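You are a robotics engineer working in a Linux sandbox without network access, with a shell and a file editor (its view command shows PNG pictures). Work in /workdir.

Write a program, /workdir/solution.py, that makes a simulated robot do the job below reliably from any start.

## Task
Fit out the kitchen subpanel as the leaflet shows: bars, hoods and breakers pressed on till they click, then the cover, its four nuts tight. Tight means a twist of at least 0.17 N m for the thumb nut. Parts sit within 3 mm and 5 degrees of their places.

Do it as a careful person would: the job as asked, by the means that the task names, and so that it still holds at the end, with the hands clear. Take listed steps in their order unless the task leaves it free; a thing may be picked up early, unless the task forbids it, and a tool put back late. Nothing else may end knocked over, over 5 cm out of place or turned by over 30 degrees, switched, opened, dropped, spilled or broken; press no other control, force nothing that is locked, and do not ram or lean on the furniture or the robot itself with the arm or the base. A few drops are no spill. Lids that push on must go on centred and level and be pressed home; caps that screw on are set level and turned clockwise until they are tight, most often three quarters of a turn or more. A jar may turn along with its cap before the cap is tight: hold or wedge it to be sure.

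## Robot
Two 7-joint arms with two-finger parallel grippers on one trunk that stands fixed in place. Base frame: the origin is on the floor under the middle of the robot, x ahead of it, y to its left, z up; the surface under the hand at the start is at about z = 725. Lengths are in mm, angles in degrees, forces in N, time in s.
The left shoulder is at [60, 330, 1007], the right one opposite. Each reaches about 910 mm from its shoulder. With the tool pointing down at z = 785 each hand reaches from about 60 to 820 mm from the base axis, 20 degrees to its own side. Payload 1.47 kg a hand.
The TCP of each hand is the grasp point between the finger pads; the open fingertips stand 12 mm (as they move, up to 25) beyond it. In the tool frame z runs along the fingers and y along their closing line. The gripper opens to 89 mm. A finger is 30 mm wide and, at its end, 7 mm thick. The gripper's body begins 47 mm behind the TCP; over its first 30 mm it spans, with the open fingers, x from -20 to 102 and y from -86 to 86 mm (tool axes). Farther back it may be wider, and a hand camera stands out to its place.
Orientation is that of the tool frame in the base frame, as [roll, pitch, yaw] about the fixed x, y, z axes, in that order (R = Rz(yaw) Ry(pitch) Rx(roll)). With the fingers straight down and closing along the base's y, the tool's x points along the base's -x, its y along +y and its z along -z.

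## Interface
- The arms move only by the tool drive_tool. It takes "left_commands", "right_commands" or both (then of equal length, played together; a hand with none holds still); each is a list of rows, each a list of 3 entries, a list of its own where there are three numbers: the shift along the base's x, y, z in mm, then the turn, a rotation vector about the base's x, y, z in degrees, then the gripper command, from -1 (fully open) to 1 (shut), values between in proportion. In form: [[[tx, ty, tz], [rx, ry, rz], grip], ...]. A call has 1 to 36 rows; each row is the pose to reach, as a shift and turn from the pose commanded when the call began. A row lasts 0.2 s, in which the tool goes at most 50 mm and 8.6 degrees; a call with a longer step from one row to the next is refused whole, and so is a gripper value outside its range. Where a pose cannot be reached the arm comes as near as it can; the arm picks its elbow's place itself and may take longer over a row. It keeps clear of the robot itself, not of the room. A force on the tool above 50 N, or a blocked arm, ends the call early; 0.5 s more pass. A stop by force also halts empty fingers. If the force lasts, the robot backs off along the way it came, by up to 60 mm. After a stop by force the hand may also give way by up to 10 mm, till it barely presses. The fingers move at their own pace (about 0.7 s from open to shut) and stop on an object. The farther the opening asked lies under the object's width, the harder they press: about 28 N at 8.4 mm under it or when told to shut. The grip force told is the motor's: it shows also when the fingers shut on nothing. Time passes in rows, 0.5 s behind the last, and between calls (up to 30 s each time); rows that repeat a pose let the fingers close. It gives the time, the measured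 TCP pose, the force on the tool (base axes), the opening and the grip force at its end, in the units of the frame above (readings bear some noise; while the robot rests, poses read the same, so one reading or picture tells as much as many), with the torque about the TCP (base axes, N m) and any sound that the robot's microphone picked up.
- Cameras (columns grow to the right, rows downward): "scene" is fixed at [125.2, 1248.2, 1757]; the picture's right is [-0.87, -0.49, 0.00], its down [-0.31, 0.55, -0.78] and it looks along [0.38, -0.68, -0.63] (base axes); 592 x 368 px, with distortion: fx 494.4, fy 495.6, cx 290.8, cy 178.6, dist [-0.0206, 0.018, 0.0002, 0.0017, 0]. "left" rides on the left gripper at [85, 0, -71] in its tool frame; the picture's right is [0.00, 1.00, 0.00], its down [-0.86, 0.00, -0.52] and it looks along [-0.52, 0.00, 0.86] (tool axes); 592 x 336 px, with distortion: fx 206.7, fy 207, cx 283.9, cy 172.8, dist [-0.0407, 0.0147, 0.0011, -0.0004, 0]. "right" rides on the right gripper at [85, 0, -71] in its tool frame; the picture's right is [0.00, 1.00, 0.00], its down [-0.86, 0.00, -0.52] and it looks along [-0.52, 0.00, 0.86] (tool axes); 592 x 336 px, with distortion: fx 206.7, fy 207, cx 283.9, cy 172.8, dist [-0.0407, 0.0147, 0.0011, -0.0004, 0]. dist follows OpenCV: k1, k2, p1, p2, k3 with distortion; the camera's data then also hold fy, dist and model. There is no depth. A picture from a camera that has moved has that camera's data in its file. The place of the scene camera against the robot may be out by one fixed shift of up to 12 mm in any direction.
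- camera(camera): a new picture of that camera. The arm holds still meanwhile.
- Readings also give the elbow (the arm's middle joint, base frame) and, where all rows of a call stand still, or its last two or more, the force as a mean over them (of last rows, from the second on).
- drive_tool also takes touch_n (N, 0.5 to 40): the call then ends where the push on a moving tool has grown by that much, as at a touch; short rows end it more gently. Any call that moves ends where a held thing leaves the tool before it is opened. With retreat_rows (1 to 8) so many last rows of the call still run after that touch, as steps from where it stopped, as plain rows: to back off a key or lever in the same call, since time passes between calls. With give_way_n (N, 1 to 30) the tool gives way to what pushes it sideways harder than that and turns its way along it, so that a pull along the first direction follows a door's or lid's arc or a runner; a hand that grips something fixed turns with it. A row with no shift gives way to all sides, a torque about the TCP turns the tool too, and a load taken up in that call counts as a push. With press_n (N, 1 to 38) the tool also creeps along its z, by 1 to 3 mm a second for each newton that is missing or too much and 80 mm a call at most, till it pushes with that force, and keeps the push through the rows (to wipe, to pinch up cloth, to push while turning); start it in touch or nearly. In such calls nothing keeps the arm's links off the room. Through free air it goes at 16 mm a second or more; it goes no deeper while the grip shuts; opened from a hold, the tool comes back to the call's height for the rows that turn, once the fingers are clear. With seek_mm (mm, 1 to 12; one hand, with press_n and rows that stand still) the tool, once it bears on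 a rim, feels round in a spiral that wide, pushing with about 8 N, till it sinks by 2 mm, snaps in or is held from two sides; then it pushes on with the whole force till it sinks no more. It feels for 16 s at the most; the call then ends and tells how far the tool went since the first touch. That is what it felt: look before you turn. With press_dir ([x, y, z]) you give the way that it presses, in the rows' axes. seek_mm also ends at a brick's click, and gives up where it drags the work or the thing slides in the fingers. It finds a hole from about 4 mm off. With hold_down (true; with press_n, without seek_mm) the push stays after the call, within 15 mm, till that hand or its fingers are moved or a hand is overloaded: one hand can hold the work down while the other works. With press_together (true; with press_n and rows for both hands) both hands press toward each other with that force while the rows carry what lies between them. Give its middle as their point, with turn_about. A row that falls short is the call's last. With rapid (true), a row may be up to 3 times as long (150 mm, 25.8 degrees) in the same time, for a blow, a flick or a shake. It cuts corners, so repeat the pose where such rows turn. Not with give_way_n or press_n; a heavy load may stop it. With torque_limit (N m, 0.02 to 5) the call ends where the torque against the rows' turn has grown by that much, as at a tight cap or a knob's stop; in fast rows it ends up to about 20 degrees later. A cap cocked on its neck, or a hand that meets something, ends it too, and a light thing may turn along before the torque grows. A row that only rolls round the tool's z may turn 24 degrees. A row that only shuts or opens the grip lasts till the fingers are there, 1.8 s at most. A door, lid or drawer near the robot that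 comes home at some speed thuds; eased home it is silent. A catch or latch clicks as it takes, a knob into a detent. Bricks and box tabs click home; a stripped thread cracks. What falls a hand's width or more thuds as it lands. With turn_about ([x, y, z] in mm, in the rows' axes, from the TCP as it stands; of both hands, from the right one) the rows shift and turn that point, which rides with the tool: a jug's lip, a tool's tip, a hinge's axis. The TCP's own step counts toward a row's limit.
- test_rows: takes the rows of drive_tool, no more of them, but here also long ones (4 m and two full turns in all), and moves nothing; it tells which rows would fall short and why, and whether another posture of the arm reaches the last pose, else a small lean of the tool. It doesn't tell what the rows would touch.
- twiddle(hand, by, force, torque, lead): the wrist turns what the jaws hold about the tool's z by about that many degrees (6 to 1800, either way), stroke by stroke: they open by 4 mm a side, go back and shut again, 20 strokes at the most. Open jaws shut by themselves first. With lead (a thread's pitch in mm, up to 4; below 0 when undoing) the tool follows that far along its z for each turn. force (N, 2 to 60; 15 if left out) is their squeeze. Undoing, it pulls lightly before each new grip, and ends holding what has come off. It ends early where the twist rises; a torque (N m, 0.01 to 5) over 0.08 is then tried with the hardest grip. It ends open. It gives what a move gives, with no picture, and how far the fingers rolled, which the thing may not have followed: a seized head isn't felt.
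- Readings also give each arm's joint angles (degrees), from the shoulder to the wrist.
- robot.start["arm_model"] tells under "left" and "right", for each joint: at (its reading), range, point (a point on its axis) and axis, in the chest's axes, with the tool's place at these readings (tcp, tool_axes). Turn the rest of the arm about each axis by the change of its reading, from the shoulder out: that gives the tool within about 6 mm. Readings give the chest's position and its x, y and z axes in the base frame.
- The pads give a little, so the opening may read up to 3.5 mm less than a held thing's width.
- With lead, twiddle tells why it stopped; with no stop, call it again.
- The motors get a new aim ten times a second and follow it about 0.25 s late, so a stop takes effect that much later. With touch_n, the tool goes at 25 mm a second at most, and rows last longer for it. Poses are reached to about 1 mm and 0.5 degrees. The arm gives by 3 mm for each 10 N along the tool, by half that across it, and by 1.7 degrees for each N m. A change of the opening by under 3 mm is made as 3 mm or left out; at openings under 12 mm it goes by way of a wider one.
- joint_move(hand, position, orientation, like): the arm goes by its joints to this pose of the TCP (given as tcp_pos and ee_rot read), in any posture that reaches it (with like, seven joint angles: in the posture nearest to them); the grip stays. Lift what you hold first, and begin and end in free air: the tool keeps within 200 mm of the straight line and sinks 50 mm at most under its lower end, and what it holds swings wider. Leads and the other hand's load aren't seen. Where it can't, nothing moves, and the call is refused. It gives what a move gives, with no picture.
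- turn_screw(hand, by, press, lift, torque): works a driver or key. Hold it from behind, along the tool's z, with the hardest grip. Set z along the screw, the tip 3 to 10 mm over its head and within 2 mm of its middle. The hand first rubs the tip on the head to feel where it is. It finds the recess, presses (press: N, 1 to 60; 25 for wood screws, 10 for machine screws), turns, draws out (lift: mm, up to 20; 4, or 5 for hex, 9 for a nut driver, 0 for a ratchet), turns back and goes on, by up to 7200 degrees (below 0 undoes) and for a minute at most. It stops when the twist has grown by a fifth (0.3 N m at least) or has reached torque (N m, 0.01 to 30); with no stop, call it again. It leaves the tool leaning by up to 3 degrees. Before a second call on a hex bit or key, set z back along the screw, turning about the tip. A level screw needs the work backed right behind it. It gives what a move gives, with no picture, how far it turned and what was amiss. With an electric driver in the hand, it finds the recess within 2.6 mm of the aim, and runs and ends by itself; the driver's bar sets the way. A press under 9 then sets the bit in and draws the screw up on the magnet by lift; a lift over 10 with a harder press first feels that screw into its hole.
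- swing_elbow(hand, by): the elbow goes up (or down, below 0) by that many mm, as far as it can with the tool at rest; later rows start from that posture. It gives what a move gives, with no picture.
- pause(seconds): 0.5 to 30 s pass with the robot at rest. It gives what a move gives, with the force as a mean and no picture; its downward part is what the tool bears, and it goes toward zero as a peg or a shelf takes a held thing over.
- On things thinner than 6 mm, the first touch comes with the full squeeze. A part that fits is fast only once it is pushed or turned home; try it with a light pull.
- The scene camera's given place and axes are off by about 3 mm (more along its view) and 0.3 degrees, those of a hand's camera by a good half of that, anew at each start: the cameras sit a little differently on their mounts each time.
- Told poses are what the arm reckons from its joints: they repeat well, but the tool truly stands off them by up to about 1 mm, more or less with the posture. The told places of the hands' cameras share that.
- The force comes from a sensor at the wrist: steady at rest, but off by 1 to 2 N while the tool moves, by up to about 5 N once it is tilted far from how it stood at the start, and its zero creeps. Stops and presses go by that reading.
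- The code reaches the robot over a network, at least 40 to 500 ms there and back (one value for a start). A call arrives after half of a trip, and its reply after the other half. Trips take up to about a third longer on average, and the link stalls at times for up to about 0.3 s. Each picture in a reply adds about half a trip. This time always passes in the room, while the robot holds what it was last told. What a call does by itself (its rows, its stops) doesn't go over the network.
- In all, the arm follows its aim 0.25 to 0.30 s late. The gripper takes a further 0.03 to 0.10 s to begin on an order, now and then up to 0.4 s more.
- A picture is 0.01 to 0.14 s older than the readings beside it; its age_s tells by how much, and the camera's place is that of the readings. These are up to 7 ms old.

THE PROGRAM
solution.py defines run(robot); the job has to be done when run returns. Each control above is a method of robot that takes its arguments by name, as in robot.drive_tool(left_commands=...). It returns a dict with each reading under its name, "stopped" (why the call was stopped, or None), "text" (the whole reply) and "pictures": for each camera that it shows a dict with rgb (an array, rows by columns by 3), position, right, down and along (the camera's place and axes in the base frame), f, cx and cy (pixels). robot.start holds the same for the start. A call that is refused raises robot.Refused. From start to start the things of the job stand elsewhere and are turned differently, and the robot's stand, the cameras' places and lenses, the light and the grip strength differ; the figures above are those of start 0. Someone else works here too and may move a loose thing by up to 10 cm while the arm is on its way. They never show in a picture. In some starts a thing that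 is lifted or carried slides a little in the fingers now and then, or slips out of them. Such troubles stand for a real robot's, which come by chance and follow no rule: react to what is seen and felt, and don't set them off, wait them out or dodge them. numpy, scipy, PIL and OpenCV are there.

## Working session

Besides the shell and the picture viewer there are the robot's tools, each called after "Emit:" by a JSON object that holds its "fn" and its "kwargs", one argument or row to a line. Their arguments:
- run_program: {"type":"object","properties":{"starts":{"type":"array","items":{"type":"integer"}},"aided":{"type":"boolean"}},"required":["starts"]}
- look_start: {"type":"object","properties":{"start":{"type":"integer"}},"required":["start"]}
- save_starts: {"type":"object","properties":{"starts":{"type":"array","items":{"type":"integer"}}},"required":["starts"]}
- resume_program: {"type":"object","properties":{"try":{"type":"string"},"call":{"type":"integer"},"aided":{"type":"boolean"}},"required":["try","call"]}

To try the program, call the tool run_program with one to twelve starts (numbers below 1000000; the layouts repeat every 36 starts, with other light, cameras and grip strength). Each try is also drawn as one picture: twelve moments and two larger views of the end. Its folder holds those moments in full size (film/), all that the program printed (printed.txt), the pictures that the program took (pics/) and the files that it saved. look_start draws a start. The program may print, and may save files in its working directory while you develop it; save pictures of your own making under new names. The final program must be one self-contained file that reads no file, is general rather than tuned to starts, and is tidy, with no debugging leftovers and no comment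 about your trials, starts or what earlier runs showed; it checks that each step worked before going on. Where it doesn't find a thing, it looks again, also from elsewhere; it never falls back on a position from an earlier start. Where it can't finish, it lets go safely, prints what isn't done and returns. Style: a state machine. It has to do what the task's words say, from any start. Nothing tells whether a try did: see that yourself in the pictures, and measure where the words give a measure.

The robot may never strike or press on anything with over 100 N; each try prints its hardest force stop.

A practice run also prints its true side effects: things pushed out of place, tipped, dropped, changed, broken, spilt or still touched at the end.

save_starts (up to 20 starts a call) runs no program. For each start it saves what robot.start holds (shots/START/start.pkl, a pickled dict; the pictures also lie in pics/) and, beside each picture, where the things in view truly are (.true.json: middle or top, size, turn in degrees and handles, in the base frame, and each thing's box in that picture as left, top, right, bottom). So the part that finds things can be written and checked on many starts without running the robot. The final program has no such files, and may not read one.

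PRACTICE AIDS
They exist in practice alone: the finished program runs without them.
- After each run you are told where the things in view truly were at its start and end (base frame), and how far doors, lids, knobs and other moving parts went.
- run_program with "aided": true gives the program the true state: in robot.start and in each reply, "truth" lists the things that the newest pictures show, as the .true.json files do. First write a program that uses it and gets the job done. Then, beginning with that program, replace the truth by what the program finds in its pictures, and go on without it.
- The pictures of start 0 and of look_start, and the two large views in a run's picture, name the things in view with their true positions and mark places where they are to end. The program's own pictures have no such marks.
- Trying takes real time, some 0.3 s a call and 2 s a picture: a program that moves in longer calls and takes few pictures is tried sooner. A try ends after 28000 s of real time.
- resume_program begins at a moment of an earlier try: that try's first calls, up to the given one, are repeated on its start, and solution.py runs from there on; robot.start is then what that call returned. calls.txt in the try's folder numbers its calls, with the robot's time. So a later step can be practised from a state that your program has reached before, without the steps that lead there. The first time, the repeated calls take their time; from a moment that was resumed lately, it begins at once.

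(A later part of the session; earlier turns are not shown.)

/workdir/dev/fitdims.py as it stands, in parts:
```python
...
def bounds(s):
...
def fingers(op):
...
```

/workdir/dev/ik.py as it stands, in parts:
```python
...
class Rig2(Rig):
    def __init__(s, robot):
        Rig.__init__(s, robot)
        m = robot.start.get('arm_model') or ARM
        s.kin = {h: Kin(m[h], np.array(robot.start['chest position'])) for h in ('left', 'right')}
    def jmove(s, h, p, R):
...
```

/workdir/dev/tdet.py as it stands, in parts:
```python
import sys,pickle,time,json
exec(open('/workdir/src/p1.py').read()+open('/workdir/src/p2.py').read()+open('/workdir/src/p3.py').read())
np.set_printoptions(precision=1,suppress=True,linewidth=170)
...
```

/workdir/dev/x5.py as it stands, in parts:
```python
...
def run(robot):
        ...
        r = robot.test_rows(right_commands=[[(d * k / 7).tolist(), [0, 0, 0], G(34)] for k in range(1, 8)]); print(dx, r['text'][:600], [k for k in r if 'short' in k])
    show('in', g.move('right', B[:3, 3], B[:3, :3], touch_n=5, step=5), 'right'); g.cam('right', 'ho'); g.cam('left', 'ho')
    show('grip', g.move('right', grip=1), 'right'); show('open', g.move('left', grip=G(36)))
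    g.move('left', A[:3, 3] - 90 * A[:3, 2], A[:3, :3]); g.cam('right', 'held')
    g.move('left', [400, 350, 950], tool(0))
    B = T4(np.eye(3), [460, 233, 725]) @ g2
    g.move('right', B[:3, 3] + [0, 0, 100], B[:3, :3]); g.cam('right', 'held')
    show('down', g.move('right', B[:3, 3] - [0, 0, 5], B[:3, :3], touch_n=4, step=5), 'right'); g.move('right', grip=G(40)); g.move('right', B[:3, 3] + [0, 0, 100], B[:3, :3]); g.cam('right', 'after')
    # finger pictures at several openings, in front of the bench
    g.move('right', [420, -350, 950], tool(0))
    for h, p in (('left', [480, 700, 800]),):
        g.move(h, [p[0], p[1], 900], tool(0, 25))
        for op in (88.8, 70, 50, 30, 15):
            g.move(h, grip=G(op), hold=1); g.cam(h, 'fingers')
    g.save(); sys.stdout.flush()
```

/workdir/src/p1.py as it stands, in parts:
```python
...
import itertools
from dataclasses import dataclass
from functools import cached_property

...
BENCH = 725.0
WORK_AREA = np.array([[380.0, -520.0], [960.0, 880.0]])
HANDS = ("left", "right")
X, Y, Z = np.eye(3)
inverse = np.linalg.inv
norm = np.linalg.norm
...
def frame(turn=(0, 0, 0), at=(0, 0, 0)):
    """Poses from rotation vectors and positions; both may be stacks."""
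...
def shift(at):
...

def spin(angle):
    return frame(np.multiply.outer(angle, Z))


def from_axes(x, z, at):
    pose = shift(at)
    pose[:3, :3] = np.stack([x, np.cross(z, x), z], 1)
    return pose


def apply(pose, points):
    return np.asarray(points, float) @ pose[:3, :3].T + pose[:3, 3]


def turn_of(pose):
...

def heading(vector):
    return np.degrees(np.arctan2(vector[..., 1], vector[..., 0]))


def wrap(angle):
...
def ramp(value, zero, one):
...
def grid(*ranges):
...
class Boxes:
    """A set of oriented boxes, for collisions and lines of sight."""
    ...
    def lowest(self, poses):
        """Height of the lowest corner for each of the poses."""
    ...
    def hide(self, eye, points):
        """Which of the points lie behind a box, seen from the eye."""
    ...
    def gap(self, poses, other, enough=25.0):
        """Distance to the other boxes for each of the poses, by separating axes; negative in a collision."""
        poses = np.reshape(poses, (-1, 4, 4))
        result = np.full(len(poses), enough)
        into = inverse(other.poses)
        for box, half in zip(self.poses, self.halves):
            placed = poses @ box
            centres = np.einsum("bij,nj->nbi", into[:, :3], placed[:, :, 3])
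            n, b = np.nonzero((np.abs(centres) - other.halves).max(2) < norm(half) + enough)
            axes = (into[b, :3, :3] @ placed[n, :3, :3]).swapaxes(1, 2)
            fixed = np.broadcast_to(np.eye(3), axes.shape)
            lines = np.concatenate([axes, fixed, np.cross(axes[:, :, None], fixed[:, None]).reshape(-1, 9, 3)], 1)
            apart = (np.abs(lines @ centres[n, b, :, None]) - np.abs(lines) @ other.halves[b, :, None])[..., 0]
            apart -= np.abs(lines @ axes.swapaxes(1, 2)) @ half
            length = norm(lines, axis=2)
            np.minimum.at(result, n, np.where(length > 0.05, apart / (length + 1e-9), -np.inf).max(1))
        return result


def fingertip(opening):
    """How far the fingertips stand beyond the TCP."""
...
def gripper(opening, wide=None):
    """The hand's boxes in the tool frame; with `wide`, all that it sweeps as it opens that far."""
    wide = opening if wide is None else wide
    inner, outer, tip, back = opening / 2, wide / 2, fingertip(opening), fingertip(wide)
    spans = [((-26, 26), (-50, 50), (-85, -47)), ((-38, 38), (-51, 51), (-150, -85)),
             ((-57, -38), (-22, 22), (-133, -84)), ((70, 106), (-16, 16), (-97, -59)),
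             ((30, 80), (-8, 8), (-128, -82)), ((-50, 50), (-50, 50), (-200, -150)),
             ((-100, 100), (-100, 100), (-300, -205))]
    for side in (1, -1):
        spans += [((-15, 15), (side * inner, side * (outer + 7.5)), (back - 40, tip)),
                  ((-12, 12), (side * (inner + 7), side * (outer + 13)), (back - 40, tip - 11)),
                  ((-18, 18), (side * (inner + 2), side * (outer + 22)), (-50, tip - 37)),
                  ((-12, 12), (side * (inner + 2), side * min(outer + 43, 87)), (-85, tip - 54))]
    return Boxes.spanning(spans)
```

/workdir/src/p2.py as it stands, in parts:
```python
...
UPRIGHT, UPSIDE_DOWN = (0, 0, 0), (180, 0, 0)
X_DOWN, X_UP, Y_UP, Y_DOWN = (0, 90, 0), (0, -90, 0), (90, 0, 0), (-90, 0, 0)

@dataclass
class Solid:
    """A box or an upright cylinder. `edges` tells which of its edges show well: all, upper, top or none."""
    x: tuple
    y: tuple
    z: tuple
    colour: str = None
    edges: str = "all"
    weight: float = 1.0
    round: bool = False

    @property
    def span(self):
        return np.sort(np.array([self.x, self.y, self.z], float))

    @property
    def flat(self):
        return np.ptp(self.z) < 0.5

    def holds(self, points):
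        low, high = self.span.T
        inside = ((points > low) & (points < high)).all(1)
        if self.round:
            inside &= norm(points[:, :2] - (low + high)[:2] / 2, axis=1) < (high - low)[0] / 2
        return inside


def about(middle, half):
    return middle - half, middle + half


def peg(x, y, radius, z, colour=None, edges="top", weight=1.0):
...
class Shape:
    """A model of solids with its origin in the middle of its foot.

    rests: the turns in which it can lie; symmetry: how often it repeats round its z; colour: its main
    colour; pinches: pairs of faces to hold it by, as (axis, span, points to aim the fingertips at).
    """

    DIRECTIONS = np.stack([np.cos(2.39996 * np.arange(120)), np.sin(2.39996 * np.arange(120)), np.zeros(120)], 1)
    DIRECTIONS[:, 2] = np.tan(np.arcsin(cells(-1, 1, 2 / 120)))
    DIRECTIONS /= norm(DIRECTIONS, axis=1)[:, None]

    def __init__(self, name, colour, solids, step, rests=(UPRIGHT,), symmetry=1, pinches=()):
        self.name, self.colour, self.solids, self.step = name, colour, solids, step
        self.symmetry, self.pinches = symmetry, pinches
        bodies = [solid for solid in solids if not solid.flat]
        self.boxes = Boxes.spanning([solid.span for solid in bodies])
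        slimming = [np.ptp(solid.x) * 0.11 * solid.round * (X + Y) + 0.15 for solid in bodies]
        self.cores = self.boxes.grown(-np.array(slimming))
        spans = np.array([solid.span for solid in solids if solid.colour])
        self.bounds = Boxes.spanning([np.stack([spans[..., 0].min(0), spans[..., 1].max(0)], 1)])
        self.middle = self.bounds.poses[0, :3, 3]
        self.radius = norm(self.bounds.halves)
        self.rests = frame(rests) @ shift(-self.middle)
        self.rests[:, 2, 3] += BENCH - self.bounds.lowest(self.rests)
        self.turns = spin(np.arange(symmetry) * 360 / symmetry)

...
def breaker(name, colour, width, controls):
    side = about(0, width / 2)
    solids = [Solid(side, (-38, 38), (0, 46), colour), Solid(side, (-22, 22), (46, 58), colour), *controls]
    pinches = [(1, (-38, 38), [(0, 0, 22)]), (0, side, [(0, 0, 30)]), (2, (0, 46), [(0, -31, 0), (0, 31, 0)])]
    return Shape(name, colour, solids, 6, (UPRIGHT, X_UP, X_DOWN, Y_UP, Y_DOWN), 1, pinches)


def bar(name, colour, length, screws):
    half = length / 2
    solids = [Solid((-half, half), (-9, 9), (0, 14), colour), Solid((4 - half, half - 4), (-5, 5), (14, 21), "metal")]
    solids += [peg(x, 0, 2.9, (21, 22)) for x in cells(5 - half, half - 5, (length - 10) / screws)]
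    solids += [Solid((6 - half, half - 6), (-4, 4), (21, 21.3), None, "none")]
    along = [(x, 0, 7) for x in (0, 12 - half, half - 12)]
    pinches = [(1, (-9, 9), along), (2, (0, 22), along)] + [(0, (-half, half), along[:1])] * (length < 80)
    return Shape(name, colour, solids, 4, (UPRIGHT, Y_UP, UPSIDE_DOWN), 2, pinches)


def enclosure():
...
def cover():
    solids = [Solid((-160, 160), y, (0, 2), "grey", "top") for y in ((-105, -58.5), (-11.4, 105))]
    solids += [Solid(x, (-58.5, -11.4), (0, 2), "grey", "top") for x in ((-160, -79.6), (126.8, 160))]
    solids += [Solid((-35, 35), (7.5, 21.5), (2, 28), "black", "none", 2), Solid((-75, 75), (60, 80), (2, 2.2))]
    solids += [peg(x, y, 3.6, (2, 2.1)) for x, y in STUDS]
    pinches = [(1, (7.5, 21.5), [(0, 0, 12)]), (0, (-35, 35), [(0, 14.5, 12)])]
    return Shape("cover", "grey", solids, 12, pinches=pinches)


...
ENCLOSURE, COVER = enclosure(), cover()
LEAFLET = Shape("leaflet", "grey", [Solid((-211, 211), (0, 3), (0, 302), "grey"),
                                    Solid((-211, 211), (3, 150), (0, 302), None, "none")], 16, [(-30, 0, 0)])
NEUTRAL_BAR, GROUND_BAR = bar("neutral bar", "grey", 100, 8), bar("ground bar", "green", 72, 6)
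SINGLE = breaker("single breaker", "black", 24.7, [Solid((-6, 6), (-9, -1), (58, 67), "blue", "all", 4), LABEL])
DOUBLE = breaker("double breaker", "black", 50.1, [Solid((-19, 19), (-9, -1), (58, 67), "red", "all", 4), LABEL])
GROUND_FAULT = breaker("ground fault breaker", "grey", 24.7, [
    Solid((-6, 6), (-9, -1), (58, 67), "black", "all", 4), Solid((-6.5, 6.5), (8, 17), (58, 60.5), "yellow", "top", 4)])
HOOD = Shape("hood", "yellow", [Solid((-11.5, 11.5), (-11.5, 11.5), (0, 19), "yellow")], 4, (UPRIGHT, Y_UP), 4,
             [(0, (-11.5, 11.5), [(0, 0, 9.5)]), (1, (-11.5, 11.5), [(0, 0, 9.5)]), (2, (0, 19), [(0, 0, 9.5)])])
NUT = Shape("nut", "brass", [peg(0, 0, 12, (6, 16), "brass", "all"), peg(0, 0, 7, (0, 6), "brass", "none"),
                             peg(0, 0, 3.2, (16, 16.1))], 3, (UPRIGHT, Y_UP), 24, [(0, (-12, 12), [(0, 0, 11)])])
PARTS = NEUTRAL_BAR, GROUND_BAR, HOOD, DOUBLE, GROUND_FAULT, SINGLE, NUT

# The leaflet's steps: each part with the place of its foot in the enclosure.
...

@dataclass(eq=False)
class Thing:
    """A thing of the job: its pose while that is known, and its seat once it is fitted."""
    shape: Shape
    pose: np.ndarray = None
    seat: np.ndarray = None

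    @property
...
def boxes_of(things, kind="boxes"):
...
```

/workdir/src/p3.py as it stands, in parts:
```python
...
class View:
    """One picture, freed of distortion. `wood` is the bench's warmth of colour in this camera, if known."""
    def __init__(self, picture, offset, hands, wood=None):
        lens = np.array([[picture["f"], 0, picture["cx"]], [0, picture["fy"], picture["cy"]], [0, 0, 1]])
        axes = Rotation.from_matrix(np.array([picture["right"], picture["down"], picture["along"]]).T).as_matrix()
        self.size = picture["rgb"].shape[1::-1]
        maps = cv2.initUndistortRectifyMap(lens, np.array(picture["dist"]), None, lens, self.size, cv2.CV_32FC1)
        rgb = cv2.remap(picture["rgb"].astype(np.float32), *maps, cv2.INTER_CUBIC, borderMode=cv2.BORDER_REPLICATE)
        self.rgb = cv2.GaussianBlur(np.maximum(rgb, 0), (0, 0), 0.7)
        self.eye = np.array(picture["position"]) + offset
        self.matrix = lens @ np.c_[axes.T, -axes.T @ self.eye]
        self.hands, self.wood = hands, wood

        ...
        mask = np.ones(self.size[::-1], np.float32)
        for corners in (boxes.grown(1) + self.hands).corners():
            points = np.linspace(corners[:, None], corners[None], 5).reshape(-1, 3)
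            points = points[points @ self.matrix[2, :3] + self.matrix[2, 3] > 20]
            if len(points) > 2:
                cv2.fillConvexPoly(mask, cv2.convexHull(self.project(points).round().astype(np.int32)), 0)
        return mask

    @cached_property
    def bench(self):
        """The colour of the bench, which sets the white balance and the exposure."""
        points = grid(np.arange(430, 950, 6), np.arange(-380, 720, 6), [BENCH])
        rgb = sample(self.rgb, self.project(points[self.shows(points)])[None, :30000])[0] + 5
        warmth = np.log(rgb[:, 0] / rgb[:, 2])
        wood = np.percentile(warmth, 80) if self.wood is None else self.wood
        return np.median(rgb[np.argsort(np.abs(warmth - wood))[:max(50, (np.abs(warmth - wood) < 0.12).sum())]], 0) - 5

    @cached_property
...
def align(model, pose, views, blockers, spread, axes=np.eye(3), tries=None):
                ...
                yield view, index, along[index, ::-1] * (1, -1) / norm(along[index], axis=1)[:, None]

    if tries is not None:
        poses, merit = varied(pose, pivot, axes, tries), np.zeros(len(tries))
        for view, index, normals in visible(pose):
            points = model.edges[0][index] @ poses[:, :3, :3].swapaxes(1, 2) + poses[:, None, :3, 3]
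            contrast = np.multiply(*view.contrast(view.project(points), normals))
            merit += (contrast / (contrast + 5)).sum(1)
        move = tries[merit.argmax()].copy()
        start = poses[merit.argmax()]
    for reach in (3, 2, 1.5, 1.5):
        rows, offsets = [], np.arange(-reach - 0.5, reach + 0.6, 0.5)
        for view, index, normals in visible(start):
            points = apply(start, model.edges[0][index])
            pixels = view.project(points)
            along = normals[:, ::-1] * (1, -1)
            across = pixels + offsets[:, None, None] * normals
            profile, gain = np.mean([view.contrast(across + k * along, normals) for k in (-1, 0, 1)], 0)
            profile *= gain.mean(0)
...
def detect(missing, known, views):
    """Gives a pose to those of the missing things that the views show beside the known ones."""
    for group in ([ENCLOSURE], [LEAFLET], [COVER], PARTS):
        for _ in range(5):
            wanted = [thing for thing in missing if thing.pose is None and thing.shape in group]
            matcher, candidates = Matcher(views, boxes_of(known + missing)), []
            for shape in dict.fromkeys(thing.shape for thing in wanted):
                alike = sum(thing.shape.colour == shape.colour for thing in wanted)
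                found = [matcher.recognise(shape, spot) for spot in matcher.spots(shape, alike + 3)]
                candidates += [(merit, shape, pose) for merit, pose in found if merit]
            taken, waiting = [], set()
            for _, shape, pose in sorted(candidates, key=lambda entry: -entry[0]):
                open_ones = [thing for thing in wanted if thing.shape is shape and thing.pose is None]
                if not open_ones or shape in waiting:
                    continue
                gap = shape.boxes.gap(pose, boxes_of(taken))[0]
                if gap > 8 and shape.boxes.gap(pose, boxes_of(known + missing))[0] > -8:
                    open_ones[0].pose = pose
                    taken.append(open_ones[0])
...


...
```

```bash
cd /workdir; cat dev/x2.py | head -40; grep -n "twiddle\|seek" -r runs/*/log.txt runs/*/printed.txt 2>/dev/null | cut -c1-900 | head -8; head -12 runs/011_start32/calls.txt; grep -c test_rows runs/011_start32/calls.txt; sed -n 8,16p runs/011_start32/log.txt | cut -c1-700
```

```text
def run(robot):
    g = Rig2(robot); h = 'left'; g.grip[h] = 1.
    print(robot.start.keys(), time.time())
    E = lambda x, y, z: np.array([654.5, 309.4, 725]) + Rz(-90.1) @ [x, y, z]
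    def row(d, n=2, **kw):
        r = g.keep(robot.drive_tool(left_commands=[[list(map(float, d)), [0, 0, 0], g.grip[h]]] * n, **kw)); show('row %s' % np.round(d, 1), r); return r
    press(g, h, 38, give_way_n=2, rows=10)
    row([0, 0, 0])
    F = np.zeros(3)
    for target in (15, 25, 35, 40, 44, 47):
        r = row([F[0] * .15, F[1] * .15, -(target - F[2]) * .2]); F = np.array(r['left_contact_force'])
        if 'heard' in r['text'] or r['stopped']: break
    show('up', g.move(h, g.pose(h)[0] + [0, 0, 10], grip=G(56))); g.move(h, g.pose(h)[0] + [0, 0, 60]); g.cam(h, 'after')
    def pick(p, yaw, op, z):
        g.jmove(h, [p[0], p[1], 860], tool(yaw)); g.move(h, [p[0], p[1], z + 20], tool(yaw), grip=G(op)); g.move(h, [p[0], p[1], z], tool(yaw), hold=2)
        show('grip', g.move(h, grip=1)); g.cam(h, 'gripped'); show('lift', g.move(h, [p[0], p[1], 860], tool(yaw)))
    pick([449.3, 320.9], 150, 40, 725 + 5 + tip(24))
    p = E(-143, -88, 0); g.move(h, [p[0], p[1], 860], tool(140)); g.move(h, [p[0], p[1], 725 + 82 + 5 + tip(24)], tool(140), hold=2); g.cam(h, 'hover')
    show('touch', g.move(h, [p[0], p[1], 725 + 60 + 5 + tip(24)], tool(140), step=1.5, touch_n=2))
    press(g, h, 4)
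    for k in range(6):
        rows = [[[0, 0, 0], [0, 0, -20. * (i + 1)], 1] for i in range(14)]
        r = g.keep(robot.drive_tool(left_commands=rows, press_n=3, torque_limit=0.2)); show('turn', r); print(r['left_joint angles'])
        if r['stopped']: break
        rows = [[[0, 0, 0], [0, 0, 0], G(34)]] + [[[0, 0, 0], [0, 0, 20. * (i + 1)], G(34)] for i in range(14)] + [[[0, 0, 0], [0, 0, 280], 1]]
        r = g.keep(robot.drive_tool(left_commands=rows)); show('back', r)
    g.move(h, grip=G(40)); g.move(h, [p[0], p[1], 860]); g.cam(h, 'after')
    print(time.time())
    # drag by the far wall
    p = E(-60, 103.5, 0); g.jmove(h, [p[0], p[1], 880], tool(90)); g.move(h, [p[0], p[1], 725 + 45 + 25], tool(90), grip=G(25), hold=1)
    show('grip', g.move(h, grip=1))
    for k in range(3): row([0, 20, 0], 3)
    g.move(h, grip=G(25)); g.move(h, g.pose(h)[0] + [0, 0, 70])
    g.save(); print(time.time())
runs/007_start32/printed.txt:65:>> twiddle t: 153.5 | left_tcp_pos: [568.5, 455.1, 834.6] | left_contact_force: [-0.2, 0.7, -0.6] | left_mean force: [-0.22, 0.49, -0.56] | left_ft_torque: [-0.1, -0.04, -0.02] | left_opening: 37.3 | left_finger_force: 0.0 | fingers rolled: 1170.0 | strokes: 7
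runs/007_start32/printed.txt:67:>> twiddle t: 213.3 | left_tcp_pos: [568.7, 455.4, 834.2] | left_contact_force: [-0.3, 0.7, -0.6] | left_mean force: [-0.22, 0.64, -0.59] | left_ft_torque: [-0.1, -0.04, -0.02] | left_opening: 36.3 | left_finger_force: 0.1 | fingers rolled: 900.0 | strokes: 6
runs/007_start32/printed.txt:69:>> twiddle t: 252.3 | left_tcp_pos: [568.5, 459.9, 838.9] | left_contact_force: [0.2, 0.9, -0.6] | left_mean force: [0.15, 0.86, -0.61] | left_ft_torque: [-0.13, 0.01, -0.03] | left_opening: 0.0 | left_finger_force: 22.7 | fingers rolled: 360.0 | strokes: 3 | stopped: the grip shut on nothing
1 3.4 s joint_move
2 7.1 s joint_move
3 8.3 s drive_tool
4 9.4 s drive_tool
5 10.6 s drive_tool
6 12.2 s drive_tool
7 14.4 s drive_tool
8 16.9 s drive_tool
9 17.0 s camera
10 17.1 s camera
11 17.3 s test_rows
12 17.3 s test_rows
5
move left [423.7 232.1 882.5] err [ 0.  -0.5  0.3] 0.2 None F [0.1, 0.2, -0.7] open 22.1 [] q [-20.8, -13.3, 35.6, 143.2, 10.2, 48.2, 8.1]
move left [484.2 -15.2 891.3] err [-0.9 -0.  -0.1] 0.3 None F [-0.2, 0.1, -0.9] open 22.1 [] q [-13.5, 15.9, 45.0, 125.8, 57.3, 33.0, -17.7]
move right [531.7 -89.2 939.2] err [-0.   0.5  0.7] 0.4 None F [0.0, 0.0, 0.3] open 34.0 [] q [3.1, 9.0, 9.7, 119.7, 54.3, 55.6, -21.7]
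0 every row is in reach []
-5 every row is in reach []
-10 every row is in reach []
-15 every row is in reach []
-25 every row is in reach []
move right [530.5 -39.7 889.7] err [ 0. -0.  0.] 0.2 None F [0.1, 0.1, 0.0] open 34.0 [] q [6.9, 16.3, 13.0, 119.1, 59.4, 46.9, -24.7]
```

```bash
cd /workdir; python3 - <<'E'
s=open('src/p1.py').read()
s=s.replace("""HANDS = ("left", "right")
""","""HANDS = ("left", "right")
FULLY_OPEN = 88.8
""")
s=s.replace("def spin(angle):","""def raised(pose, height):
    return shift(np.multiply.outer(height, Z)) @ pose


def backed(tool, distance):
    return tool @ shift(np.multiply.outer(distance, -Z))


def spin(angle):""")
s=s.replace("def heading(vector):",'''def tilt_of(tool):
    """How far a tool leans from pointing straight down."""
    return np.degrees(np.arccos(np.clip(-tool[..., 2, 2], -1, 1)))


def unit(vector):
    return vector / np.maximum(norm(vector, axis=-1, keepdims=True), 1e-9)


def heading(vector):''')
old=s[s.index("def from_axes"):s.index("def apply")]
s=s.replace(old,'''def from_axes(x, z, at):
    pose = shift(at)
    pose[..., :3, :3] = np.stack(np.broadcast_arrays(x, np.cross(z, x), z), -1)
    return pose


''')
s=s.replace("    wide = opening if wide is None else wide\n","    wide = opening if wide is None else min(wide, FULLY_OPEN)\n")
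s=s.replace("        result = np.full(len(poses), enough)\n","        result = np.full(len(poses), float(enough))\n")
s=s.replace("from dataclasses import dataclass\n","from dataclasses import dataclass, replace\n")
open('src/p1.py','w').write(s)

s=open('src/p2.py').read()
s=s.replace('''def about(middle''','''@dataclass
class Pinch:
    """Two faces to hold a thing by: their axis, their places on it, and points to aim the fingertips at.

    lean: how far the hand may lean while it fits the thing, if the pinch serves for that.
    """
    axis: int
    span: tuple
    aims: list
    lean: float = -1


@dataclass
class Grasp:
    """The tool's pose in a thing's frame, and the thing's width between the fingers."""
    pose: np.ndarray
    width: float
    cost: float = 0.0
    fits: bool = False


def about(middle''')
s=s.replace('''    colour; pinches: pairs of faces to hold it by, as (axis, span, points to aim the fingertips at).
''','''    colour; push: the height at which fingertips press it home, and their opening.
''')
s=s.replace("""rests=(UPRIGHT,), symmetry=1, pinches=()):""","""rests=(UPRIGHT,), symmetry=1, pinches=(), push=None):""")
s=s.replace("self.symmetry, self.pinches = symmetry, pinches","self.symmetry, self.pinches, self.push = symmetry, pinches, push")
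s=s.replace('''    @cached_property
    def skin(self):''','''    def joined(self, part, at):
        """This shape with a part fitted at a place."""
        solids = [replace(solid, x=at[0] + solid.span[0], y=at[1] + solid.span[1], z=at[2] + solid.span[2])
                  for solid in part.solids]
        return Shape(self.name, part.colour if part.radius > 100 else self.colour, self.solids + solids, self.step)

    @cached_property
    def grasps(self):
        """The ways to hold it, from all sides of each pinch."""
        grasps = []
        for pinch in self.pinches:
            width, across = np.ptp(pinch.span), np.eye(3)[pinch.axis]
            first = from_axes(np.cross(across, np.roll(across, 1)), np.roll(across, 1), (0, 0, 0))
            turns = frame(np.multiply.outer(np.arange(0, 360, 15), across)) @ first
            poses = np.array([shift(aim + across * (np.mean(pinch.span) - across @ aim)) @ backed(turns @ spin(flip), back)
                              for aim in pinch.aims for flip in (0, 180)
                              for back in fingertip(width) - np.array([-4, 0, 4, 7])]).reshape(-1, 4, 4)
            pads = [grid(steps(14, 2), [side * (width / 2 - 1.5)], fingertip(width) - np.arange(1.5, 32, 2))
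                    for side in (1, -1)]
            for pose in poses[gripper(width + 3, width + 14).gap(poses, self.boxes) > 1.2]:
                touching = [pad[self.holds(apply(pose, pad))] for pad in pads]
                area = 4 * min(map(len, touching))
                if area >= 70:
                    lever = norm((apply(inverse(pose), self.middle) - touching[0].mean(0))[[0, 2]])
                    cost = 250 / area + lever / 25 + abs(touching[0][:, 0].mean()) / 10
                    grasps.append(Grasp(pose, width, cost, tilt_of(pose) < pinch.lean + 0.5))
        return grasps

    @cached_property
    def skin(self):''')
s=s.replace("""    pinches = [(1, (-38, 38), [(0, 0, 22)]), (0, side, [(0, 0, 30)]), (2, (0, 46), [(0, -31, 0), (0, 31, 0)])]
    return Shape(name, colour, solids, 6, (UPRIGHT, X_UP, X_DOWN, Y_UP, Y_DOWN), 1, pinches)""",
"""    pinches = [Pinch(1, (-22, 22), [(x, 0, 52) for x in (0, -5, 5)], 30), Pinch(1, (-38, 38), [(0, 0, 14), (0, 0, 28)]),
               Pinch(0, side, [(0, 0, 34)]), Pinch(2, (0, 46), [(0, -40, 0), (0, 40, 0)])]
    return Shape(name, colour, solids, 6, (UPRIGHT, X_UP, X_DOWN, Y_UP, Y_DOWN), 1, pinches, (46, 54))""")
s=s.replace("""    along = [(x, 0, 7) for x in (0, 12 - half, half - 12)]
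    pinches = [(1, (-9, 9), along), (2, (0, 22), along)] + [(0, (-half, half), along[:1])] * (length < 80)
    return Shape(name, colour, solids, 4, (UPRIGHT, Y_UP, UPSIDE_DOWN), 2, pinches)""",
"""    middle, ends = [(x, 0, 7) for x in (0, -10, 10)], [(x, 0, 7) for x in (10 - half, half - 10)]
    pinches = [Pinch(1, (-9, 9), middle, 15), Pinch(1, (-9, 9), ends), Pinch(2, (0, 22), middle[:1] + ends)]
    return Shape(name, colour, solids, 4, (UPRIGHT, Y_UP, UPSIDE_DOWN), 2, pinches, (22, 0))""")
s=s.replace("pinches = [(1, (7.5, 21.5), [(0, 0, 12)]), (0, (-35, 35), [(0, 14.5, 12)])]","pinches = [Pinch(1, (7.5, 21.5), [(0, 0, 12)], 15), Pinch(0, (-35, 35), [(0, 14.5, 12)], 15)]")
s=s.replace("""             [(0, (-11.5, 11.5), [(0, 0, 9.5)]), (1, (-11.5, 11.5), [(0, 0, 9.5)]), (2, (0, 19), [(0, 0, 9.5)])])""",
"""             [Pinch(1, (-11.5, 11.5), [(x, 0, 10) for x in (0, -7, 7)], 15), Pinch(2, (0, 19), [(0, 0, 0)])], (19, 0))""")
s=s.replace("""                             peg(0, 0, 3.2, (16, 16.1))], 3, (UPRIGHT, Y_UP), 24, [(0, (-12, 12), [(0, 0, 11)])])""",
"""                             peg(0, 0, 3.2, (16, 16.1))], 3, (UPRIGHT, Y_UP, UPSIDE_DOWN), 24,
            [Pinch(1, (-12, 12), [(0, 0, 11)], 0), Pinch(1, (-12, 12), [(7, 0, 11)])])""")
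old=s[s.index("@dataclass(eq=False)\nclass Thing"):s.index("    @property\n    def middle(self):\n        return apply(self.pose")]
s=s.replace(old,'''@dataclass(eq=False)
class Thing:
    """A thing of the job, with its pose while that is known."""
    shape: Shape
    pose: np.ndarray = None

''')
open('src/p2.py','w').write(s)

s=open('src/p3.py').read()
s=s.replace("""    for group in ([ENCLOSURE], [LEAFLET], [COVER], PARTS):
        for _ in range(5):
            wanted = [thing for thing in missing if thing.pose is None and thing.shape in group]
""","""    large = [thing for thing in missing if thing.shape.radius > 100]
    for group in [[thing] for thing in large] + [[thing for thing in missing if thing not in large]]:
        for _ in range(5):
            wanted = [thing for thing in group if thing.pose is None]
""")
s=s.replace("""        move = tries[merit.argmax()].copy()
        start = poses[merit.argmax()]
""","""        best = (merit * (1 - 0.02 * norm(tries / spread, axis=1))).argmax()
        move, start = tries[best], poses[best]
""")
open('src/p3.py','w').write(s)
s=open('src/p2.py').read().replace("PARTS = NEUTRAL_BAR, GROUND_BAR, HOOD, DOUBLE, GROUND_FAULT, SINGLE, NUT\n","")
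open('src/p2.py','w').write(s)
E
cat > src/p4.py <<'E'
# ---------------------------------------------------------------- the hands

CARRY_HEIGHT = BENCH + 100
PLAY = 12


class Setback(Exception):
    """A step did not work: the hands withdraw and the bench is surveyed anew."""


def upright_tool(at, camera_side=0.0, lean=0.0):
    """The tool pointing down with its camera toward a heading, and leaning toward the camera."""
    return shift(at) @ spin(camera_side) @ frame((180, 0, 0)) @ frame((0, lean, 0))


def subdivided(poses, step=40.0, turn=7.5):
    """Poses along a path, after its first, that are no farther apart than a step and a turn."""
    poses = np.asarray(poses)
    turns = turn_of(poses[1:] @ inverse(poses[:-1]))
    shifts = np.diff(poses[:, :3, 3], axis=0)
    lengths = np.maximum(norm(shifts, axis=1) / step, norm(turns, axis=1) / turn) + 1e-6
    marks = np.append(0, lengths.cumsum())
    along = np.interp(np.linspace(0, marks[-1], int(marks[-1]) + 2)[1:], marks, np.arange(len(marks)))
    index = np.minimum(along.astype(int), len(turns) - 1)
    part = (along - index)[:, None]
    result = frame(turns[index] * part) @ poses[index]
    result[:, :3, 3] = poses[index, :3, 3] + shifts[index] * part
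    return result


class Hand:
    """One arm with its gripper and camera. Both hands share the robot's latest readings."""

    def __init__(self, robot, name, readings):
        self.robot, self.name, self.readings = robot, name, readings
        self.side = 1 if name == "left" else -1
        self.shoulder = np.add(readings["chest position"], (60, self.side * 330, 0))
        self.home = upright_tool((400, 40 + self.side * 540, 940))
        self.other = self.load = self.grasp = self.wood = None
        self.command, self.clicks, self.offset = -1.0, 0, np.zeros(3)

    def reading(self, name):
        return np.array(self.readings[f"{self.name}_{name}"], float)

    @property
    def pose(self):
        pose = shift(self.reading("tcp_pos"))
        pose[:3, :3] = Rotation.from_euler("xyz", self.reading("ee_rot"), degrees=True).as_matrix()
        return pose

    @property
    def body(self):
        """The boxes of the hand and its load, in the tool frame."""
        load = self.load.shape.boxes.at(inverse(self.grasp.pose)) if self.load else Boxes()
        return gripper(self.reading("opening")) + load

    def call(self, control, **arguments):
        reply = getattr(self.robot, control)(**arguments)
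        self.readings.update(reply)
        self.clicks += any(sound in str(reply.get("heard")) for sound in ("snap", "click"))
        if self.load:
            self.load.pose = self.pose @ inverse(self.grasp.pose)
        return reply

    def hold(self, thing, grasp):
        self.load, self.grasp = thing, grasp
        thing.pose = self.pose @ inverse(grasp.pose)

    def holds(self, width):
        return -4.5 < self.reading("opening") - width < 3

    # The arm is reckoned as lying in the plane of its shoulder and the tool's axis.

    def outward(self, at, axis):
        line = at - self.shoulder
        return line - (line * axis).sum(-1, keepdims=True) * axis

    def roll(self, tools):
        outward = self.outward(tools[..., :3, 3], tools[..., :3, 2])
        return -heading(np.einsum("...i,...ij->...j", outward, tools[..., :3, :3]))

    def strain(self, tools):
        """How awkward the tool's poses are for the arm; infinite out of reach."""
        at, axis = tools[..., :3, 3], tools[..., :3, 2]
        across, along = norm(self.outward(at, axis), axis=-1), ((at - self.shoulder) * axis).sum(-1)
        wrist, roll, tilt = np.hypot(across - 76, along - 247), np.abs(self.roll(tools)), tilt_of(tools)
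        strain = 3 * ramp(wrist, 590, 636) ** 2 + 3 * ramp(wrist, 360, 260) ** 2 + 3 * ramp(across, 330, 170)
        strain += roll / 200 + 3 * ramp(roll + tilt / 2, 110, 165) + (tilt / 30) ** 2
        fine = (wrist < 636) & (wrist > 260) & (across > 170) & (roll + tilt / 2 < 165) & (tilt < 62)
        return np.where(fine, strain, np.inf)

    def between(self, start, goal):
        """Poses from one to the other, along which the wrist stays within its range."""
        part = np.linspace(0, 1, 25)[:, None]
        at, axis = ((1 - part) * start[:3, k] + part * goal[:3, k] for k in (3, 2))
        first = self.roll(start)
        if abs(first) > 140 and np.allclose(start, self.pose):
            wrist = self.reading("joint angles")[6]
            first = wrist + wrap(first - wrist)
        axis = unit(axis)
        return from_axes(unit(self.outward(at, axis)), axis, at) @ spin(np.linspace(first, self.roll(goal), 25))

    def route(self, start, goal, obstacles):
        """A path that rises over the things on the bench and keeps off the obstacles, as a list of legs."""
        body, middle = self.body, (start[:3, 3] + goal[:3, 3]) / 2
        needed = min(15, body.gap([start, goal], obstacles).min() - 1)
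        for detour in (None, (500, middle[1], middle[2]), (470, self.side * 330, 900)):
            stops = [start, goal]
            if detour is not None:
                stops[1:1] = [self.moved(start, detour), self.moved(goal, detour)]
            path = np.concatenate([self.between(first, second) for first, second in zip(stops, stops[1:])])
            path = raised(path, np.maximum(CARRY_HEIGHT - body.lowest(path), 0))
            if body.gap(path, obstacles).min() > needed:
                legs = [[start, path[0]], path, [path[-1], goal]]
                return [leg for leg in legs if not np.allclose(leg[0], leg[-1], atol=1e-3) or leg is path]
        raise Setback(f"no free way for the {self.name} hand")

    def moved(self, tool, at):
        """The tool at another place, with the same roll and lean."""
        return from_axes(unit(self.outward(np.array(at), tool[:3, 2])), tool[:3, 2], at) @ spin(self.roll(tool))

    def rows(self, start, poses):
        rows, last = [], np.zeros(3)
        for pose, turn in zip(poses, turn_of(poses @ inverse(start))):
            last = min(turn, turn - 360 * unit(turn), key=lambda vector: norm(vector - last))
            rows.append([(pose[:3, 3] - start[:3, 3]).tolist(), last.tolist(), self.command])
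        return {f"{self.name}_commands": rows}

    def can_reach(self, *goals):
        """Whether the robot says that the tool can go to these poses, one after the other."""
        stops = [self.pose, *goals]
        path = np.concatenate([self.between(first, second)[3::3] for first, second in zip(stops, stops[1:])])
        return f"{self.name} hand would fall short" not in self.robot.test_rows(**self.rows(stops[0], path))

    def drive(self, poses, **options):
        """Follows the poses; tells why it was stopped, if it was."""
        start = self.pose
        for first in range(0, len(poses), 36):
            stopped = self.call("drive_tool", **self.rows(start, poses[first:first + 36]), **options)["stopped"]
            if stopped:
                return stopped
            start = poses[first:first + 36][-1]
        return None

    def follow(self, legs, step=40.0, within=2.5):
        """Moves through free air, with a short rest at each corner, until it is close enough to the end."""
        goal = legs[-1][-1]
        poses = np.concatenate([np.concatenate([subdivided(leg, step), leg[-1:]]) for leg in legs])
        for _ in range(4):
            stopped = self.drive(poses)
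            error = max(norm(self.pose[:3, 3] - goal[:3, 3]), 2 * norm(turn_of(self.pose @ inverse(goal))))
            if stopped or error > 25:
                raise Setback(f"the {self.name} hand fell short: {stopped}")
            if error < within:
                break
            poses = subdivided([self.pose, goal])

    def move(self, goal, step=25.0, within=2.5):
        self.follow([[self.pose, goal]], step, within)

    def feel(self, goal, force=4.0):
        """Moves slowly, up to a touch; tells whether there was one."""
        return bool(self.drive(subdivided([self.pose, goal], 4.5), touch_n=force))

    def stay(self, rows=1, **options):
        return self.drive(np.tile(self.pose, (rows, 1, 1)), **options)

    def aim_fingers(self, opening):
        """Sets the opening that the fingers take on during the next move."""
        self.command = float(np.clip(1 - 2 * opening / FULLY_OPEN, -1, 1))

    def set_fingers(self, opening):
        self.aim_fingers(opening)
        self.stay()

    def let_go(self, play=PLAY):
        width, self.load = self.grasp.width, None
        self.set_fingers(width + play)

    def press(self, force):
        """Presses straight down until a click or up to the force, and eases off again."""
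        clicks, idle = self.clicks, self.reading("contact_force")
        for target in (min(force, 22), min(force, 36)):
            if self.clicks == clicks:
                self.stay(6, press_n=target, press_dir=[0, 0, -1], give_way_n=2)
        for _ in range(5):
            push = self.reading("contact_force")[2] - idle[2]
            if self.clicks > clicks or push > force - 2:
                break
            self.drive(np.tile(raised(self.pose, -0.2 * (force - push) - 0.2), (2, 1, 1)))
        self.ease(idle)

    def ease(self, idle=(0, 0, 0)):
        """Gives way until the tool bears no more than it does when idle."""
        for _ in range(6):
            force = self.reading("contact_force") - idle
            if norm(force) < 3:
                break
            self.drive(np.tile(shift(force * (0.15, 0.15, 0.3)) @ self.pose, (2, 1, 1)))

    def picture(self):
        return self.call("camera", camera=self.name)["pictures"][self.name]

    def view(self, picture, tool, hands):
        distance = (np.abs((inverse(hands.poses) @ np.append(picture["position"], 1))[:, :3]) - hands.halves).max(1)
        hands = Boxes(hands.poses[distance > 12], hands.halves[distance > 12])
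        return View(picture, tool[:3, :3] @ self.offset, hands, self.wood)

    def shoot(self):
        """A picture, with the tool's pose and the boxes of both hands at that moment."""
        picture = self.picture()
        return picture, self.pose, sum((gripper(hand.reading("opening")).at(hand.pose) for hand in (self, self.other)), Boxes())

    def look(self):
        return self.view(*self.shoot())


E
cat > src/p5.py <<'E'
# ---------------------------------------------------------------- planning

EASY_REACH = 697
DROP = 11.5


@dataclass
class Plan:
    """A hand takes a thing by a grasp and brings it to a goal, perhaps by way of the other hand."""
    cost: float
    thing: Thing
    hand: Hand
    pose: np.ndarray
    grasp: Grasp
    goal: np.ndarray
    seat: tuple = None
    site: np.ndarray = None
    second: Grasp = None

    def tool_poses(self):
        """The poses that each hand has to reach."""
        if self.site is None:
            return {self.hand: [self.pose @ self.grasp.pose, self.goal @ self.grasp.pose]}
        taking = self.site @ self.second.pose
        return {self.hand: [self.pose @ self.grasp.pose, self.site @ self.grasp.pose],
                self.hand.other: [backed(taking, 130), taking, self.goal @ self.second.pose]}


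def crowding(tools, widths, obstacles):
    """A cost for the nearness of the open hand to the obstacles; infinite where it would touch them or the bench."""
    cost = np.full(len(tools), np.inf)
    for width in np.unique(widths):
        body = gripper(width, width + PLAY)
        index = np.flatnonzero((widths == width) & (body.lowest(tools) > BENCH + 2))
        gap = body.gap(tools[index], obstacles, 15)
        cost[index] = np.where(gap > 1, 16 / (np.abs(gap) + 2) - 0.9, np.inf)
    return cost


class Planner:
    """Finds the easiest way to get a part to its seat, or else nearer to that."""

    SITES = frame(grid([-15, 0, 15], [-20, 0], [-30, 0, 30])[:, None], grid([520], [-220, -110, 0, 110], [870])).reshape(-1, 4, 4)

    def __init__(self, job):
        self.job, self.hands, self.panel = job, job.hands, job.panel

    def obstacles(self, thing):
        return boxes_of(other for other in self.job.things if other is not thing)

    def ratings(self, places, grasps, obstacles, lift=0.0):
        """Cost of holding a thing, as an array over the hands, its places and the grasps."""
        tools = places[:, None] @ np.array([grasp.pose for grasp in grasps])
        widths = np.broadcast_to([grasp.width for grasp in grasps], tools.shape[:2])
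        cost = np.array([hand.strain(tools) for hand in self.hands]) + [grasp.cost for grasp in grasps]
        open_ones = np.isfinite(cost).any(0)
        near = crowding(tools[open_ones], widths[open_ones], obstacles)
        if lift:
            near = np.minimum(near, 8 + crowding(raised(tools[open_ones], lift), widths[open_ones], obstacles))
        cost[:, open_ones] += near
        for hand, tool in self.job.failures:
            alike = (norm(tools[..., :3, 3] - tool[:3, 3], axis=-1) < 15) & ((tools * tool)[..., :3, :3].sum((-1, -2)) > 2.9)
            cost[self.hands.index(hand)] += 4 * alike
        return cost

    def picks(self, thing):
        """The best pick of a thing by each hand and grasp: its cost, and the thing's pose among its like turns."""
        places = thing.pose @ thing.shape.turns
        cost = self.ratings(places, thing.shape.grasps, self.obstacles(thing))
        return cost.min(1), places[cost.argmin(1)]

    def fittings(self, shape, seat):
        """The same for holding a part in its seat."""
        places = self.panel.pose @ shift(seat) @ shape.turns
        fits = np.array([grasp.fits for grasp in shape.grasps])
        grasps = [grasp for grasp in shape.grasps if grasp.fits]
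        cost = np.full((2, len(places), len(fits)), np.inf)
        cost[..., fits] = self.ratings(places, grasps, boxes_of([self.panel, self.job.leaflet]), DROP * bool(shape.push))
        cost[..., fits] += [tilt_of(grasp.pose) / 10 for grasp in grasps]
        return cost.min(1), places[cost.argmin(1)]

    def first_in_reach(self, plans):
        for plan in sorted(plans, key=lambda plan: plan.cost)[:10]:
            short = [(hand, tools) for hand, tools in plan.tool_poses().items() if not hand.can_reach(*tools)]
            if not short:
                return plan
        return None

    def fit(self, shape, seat):
        """A plan that fits one of the parts of this shape, or that prepares for it."""
        fit_cost, goals = self.fittings(shape, seat)
        things = [thing for thing in self.job.loose if thing.shape is shape and thing.pose is not None]
        picks, plans = {thing: self.picks(thing) for thing in things}, []
        for thing, (cost, poses) in picks.items():
            total = cost + fit_cost
            for h, k in cheapest(total, 5):
                plans.append(Plan(total[h, k], thing, self.hands[h], poses[h, k], shape.grasps[k], goals[h, k], seat))
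        if 30 < shape.radius < 100 and min([plan.cost for plan in plans], default=np.inf) > fit_cost.min() + 8:
            for thing in sorted(things, key=lambda thing: picks[thing][0].min())[:2]:
                plans += self.hand_overs(thing, *picks[thing], fit_cost, goals, seat)
        takers = [hand for hand, cost in zip(self.hands, fit_cost.min(1)) if cost < fit_cost.min() + 4]
        return self.first_in_reach(plans) or self.set_aside(things, takers, True) or self.make_room(things)

    def hand_overs(self, thing, pick_cost, poses, fit_cost, goals, seat):
        grasps, plans = thing.shape.grasps, []
        for h, giver in enumerate(self.hands):
            firsts = np.array([k for k, in cheapest(pick_cost[h], 80)], int)
            for j, in cheapest(fit_cost[1 - h], 8):
                second = grasps[j]
                for k, gap in list(zip(*self.compatible(grasps, firsts, second)))[:12]:
                    sites = self.sites(thing.shape, giver, grasps[k], second)
                    cost = giver.strain(sites @ grasps[k].pose) + giver.other.strain(sites @ second.pose)
                    cost += 2 * (self.panel.shape.bounds.at(self.panel.pose).hide(1e4 * Z, sites[:, :3, 3] * (X + Y) + BENCH * Z))
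                    total = pick_cost[h, k] + fit_cost[1 - h, j] + cost.min() / 2 + 20 / gap
                    if np.isfinite(total):
                        plans.append(Plan(total, thing, giver, poses[h, k], grasps[k], goals[1 - h, j], seat,
                                          sites[cost.argmin()], second))
        return plans

    @staticmethod
    def compatible(grasps, firsts, second):
        """Those of the first grasps that leave room for the second hand to come and the first to go, with their gaps."""
        taker = gripper(second.width, second.width + PLAY).at(second.pose)
        poses, gaps = np.array([grasp.pose for grasp in grasps]), np.full(len(grasps), np.inf)
        widths = np.array([grasp.width for grasp in grasps])
        for coming, going in ((0, 0), (30, 0), (0, 30)):
            for width in np.unique(widths[firsts]):
                index = firsts[widths[firsts] == width]
                tools = shift(coming * second.pose[:3, 2]) @ backed(poses[index], going)
                gaps[index] = np.minimum(gaps[index], gripper(width, width + PLAY).gap(tools, taker, 12))
            firsts = firsts[gaps[firsts] > 4]
        return firsts, gaps[firsts]

    def sites(self, shape, giver, first, second):
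        """Poses of a part between the hands, with the two tools in a V."""
        own, other = first.pose[:3, 2], second.pose[:3, 2]
        up, left = -unit(own + other + 1e-3), unit(other - own + 1e-3) * giver.side
        return self.SITES @ inverse(from_axes(unit(np.cross(left, up)), up, shape.middle))

    def free_spots(self, thing):
        """Places on the bench with room for the thing, and a cost for each."""
        low, high = self.job.area
        radius = norm(np.sort(thing.shape.bounds.halves[0])[1:])
        spots = grid(*[np.arange(low[k] + radius + 10, high[k] - radius, 20) for k in (0, 1)], [BENCH + 5])
        post = Boxes(np.eye(4), (0, 0, 60))
        room = post.gap(shift(spots), self.obstacles(thing) + self.job.lane, radius + 60) - radius
        spots = spots[(room > 10) & ~self.job.taken(spots, radius)] * (X + Y)
        return spots, 60 / (post.gap(shift(spots + BENCH * Z), self.obstacles(thing), radius + 60) - radius + 1) - 1

    def set_aside(self, things, takers, improve=False, held_by=None):
        """A plan that puts one of the things down elsewhere, as well placed as can be for a hand that fits it."""
        plans = []
        for thing in things:
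            shape = thing.shape
            spots, spot_cost = self.free_spots(thing)
            spot_cost += norm(spots - thing.middle * (X + Y), axis=1) / 300
            rests = (spin(np.arange(0, 360, 30))[:, None] @ shape.rests).reshape(-1, 4, 4)
            places = shift(spots)[:, None] @ rests
            cost = spot_cost[:, None] + self.prospect(shape, places, takers)
            if improve:
                cost += 30 * (cost - spot_cost[:, None] > self.prospect(shape, thing.pose, takers) - 0.5)
            if held_by:
                picks = [(0, held_by, thing.pose, held_by.grasp)]
            else:
                pick_cost, poses = self.picks(thing)
                picks = [(pick_cost[h, k], self.hands[h], poses[h, k], shape.grasps[k]) for h, k in cheapest(pick_cost, 60)]
            obstacles = self.obstacles(thing)
            for first, hand, pose, grasp in picks:
                body = gripper(grasp.width, grasp.width + PLAY)
                usable = (body.lowest(rests @ grasp.pose) > BENCH + (-4 if held_by else 2)) & (tilt_of(rests @ grasp.pose) < 62)
                goals = places[:, usable]
                total = cost[:, usable] + hand.strain(goals @ grasp.pose) + first
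                best = tuple(np.array(cheapest(total, 12), int).reshape(-1, 2).T)
                total = total[best] + crowding(raised(goals[best] @ grasp.pose, 6), np.full(len(best[0]), grasp.width), obstacles)
                plans += [Plan(total[k], thing, hand, pose, grasp, goals[best][k]) for k, in cheapest(total, 1 + 4 * bool(held_by))]
        return self.first_in_reach(plans)

    def prospect(self, shape, poses, takers):
        """A rough cost of fitting a part that lies in these poses: lying down, it goes by the other hand."""
        middles, upright = poses[..., :2, :3] @ shape.middle + poses[..., :2, 3], poses[..., 2, 2]
        passed = (upright < 0.9) & (shape.radius > 30)
        distance = np.min([np.where(passed, norm(middles - hand.other.shoulder[:2], axis=-1),
                                    norm(middles - hand.shoulder[:2], axis=-1)) for hand in takers], 0)
        height = poses[..., 2, :3] @ shape.middle + poses[..., 2, 3] - BENCH
        return np.maximum(distance - 600, 0) / 12 + (1 - upright) * (3 if shape.radius > 30 else 12) + height / 15

    def make_room(self, things):
        """A plan that takes away a neighbour of things that no hand gets at."""
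        neighbours = [other for other in self.job.loose if other not in things and other.pose is not None
                      and other.shape.radius < 100 and other.shape.boxes.gap(other.pose, boxes_of(things), 60)[0] < 50]
        return self.set_aside(neighbours, self.hands)

    def shortfall(self, seats, moves):
        """How far the worst of the seats is out of easy reach after each move of the enclosure."""
        points = apply(self.panel.pose, seats)[:, :2] + moves[:, None, :2]
        return np.min([norm(points - hand.shoulder[:2], axis=2) for hand in self.hands], 0).max(1) - EASY_REACH

    def swept(self, move):
        return sum((ENCLOSURE.bounds.at(shift(move * part) @ self.panel.pose) for part in (0.15, 0.4, 0.7, 1)), Boxes())

    def pull(self, seats, later):
        """The best move of the enclosure that brings the seats into reach, and the things in its way."""
        moves = grid(np.arange(-170, 1, 10), steps(80, 10), [0])
        corners = ENCLOSURE.bounds.at(self.panel.pose).corners()[0, :, :2] + moves[:, None, :2]
        moves = moves[(corners.min(1) > self.job.area[0] - 10).all(1) & (corners.max(1) < self.job.area[1] + 10).all(1)]
        cost = norm(moves, axis=1) + 20 * np.maximum(self.shortfall(seats, moves), 0)
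        rest = self.shortfall(later, moves)
        cost += np.where(rest > 0, 30 + rest, 0)
        others, blocks = [thing for thing in self.job.things if thing is not self.panel and thing.pose is not None], []
        for thing in others:
            poses = shift(moves * np.linspace(0, 1, 6)[:, None, None]) @ self.panel.pose
            gaps = ENCLOSURE.bounds.gap(poses, boxes_of([thing])).reshape(6, -1)
            blocks.append(gaps.min(0) < np.minimum(gaps[0] - 1, 6))
            cost += blocks[-1] * (50 if thing.shape.radius < 100 else 300)
        best = cost.argmin()
        return moves[best], [thing for thing, block in zip(others, blocks) if block[best] and thing.shape.radius < 100]

    def wall_grip(self, move):
        """A plan that holds the enclosure by a long wall for that move."""
        grasps = [Grasp(upright_tool((x, y, 47 + fingertip(3)), turn), 3.0, abs(x) / 30)
                  for x in steps(80, 20) for y in (-103.6, 103.6) for turn in (0, 180)]
        places = np.array([self.panel.pose, shift(move) @ self.panel.pose])
        cost = self.ratings(places, grasps, self.obstacles(self.panel)).sum(1)
        return self.first_in_reach([Plan(cost[h, k], self.panel, self.hands[h], places[0], grasps[k], places[1])
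                                    for h, k in cheapest(cost, 6)])


def cheapest(costs, count):
    """Indices of the lowest finite costs."""
    order = np.argsort(costs, axis=None)[:count]
    return list(zip(*np.unravel_index(order[np.isfinite(costs.ravel()[order])], costs.shape)))


E
```

```text
(no output)
```

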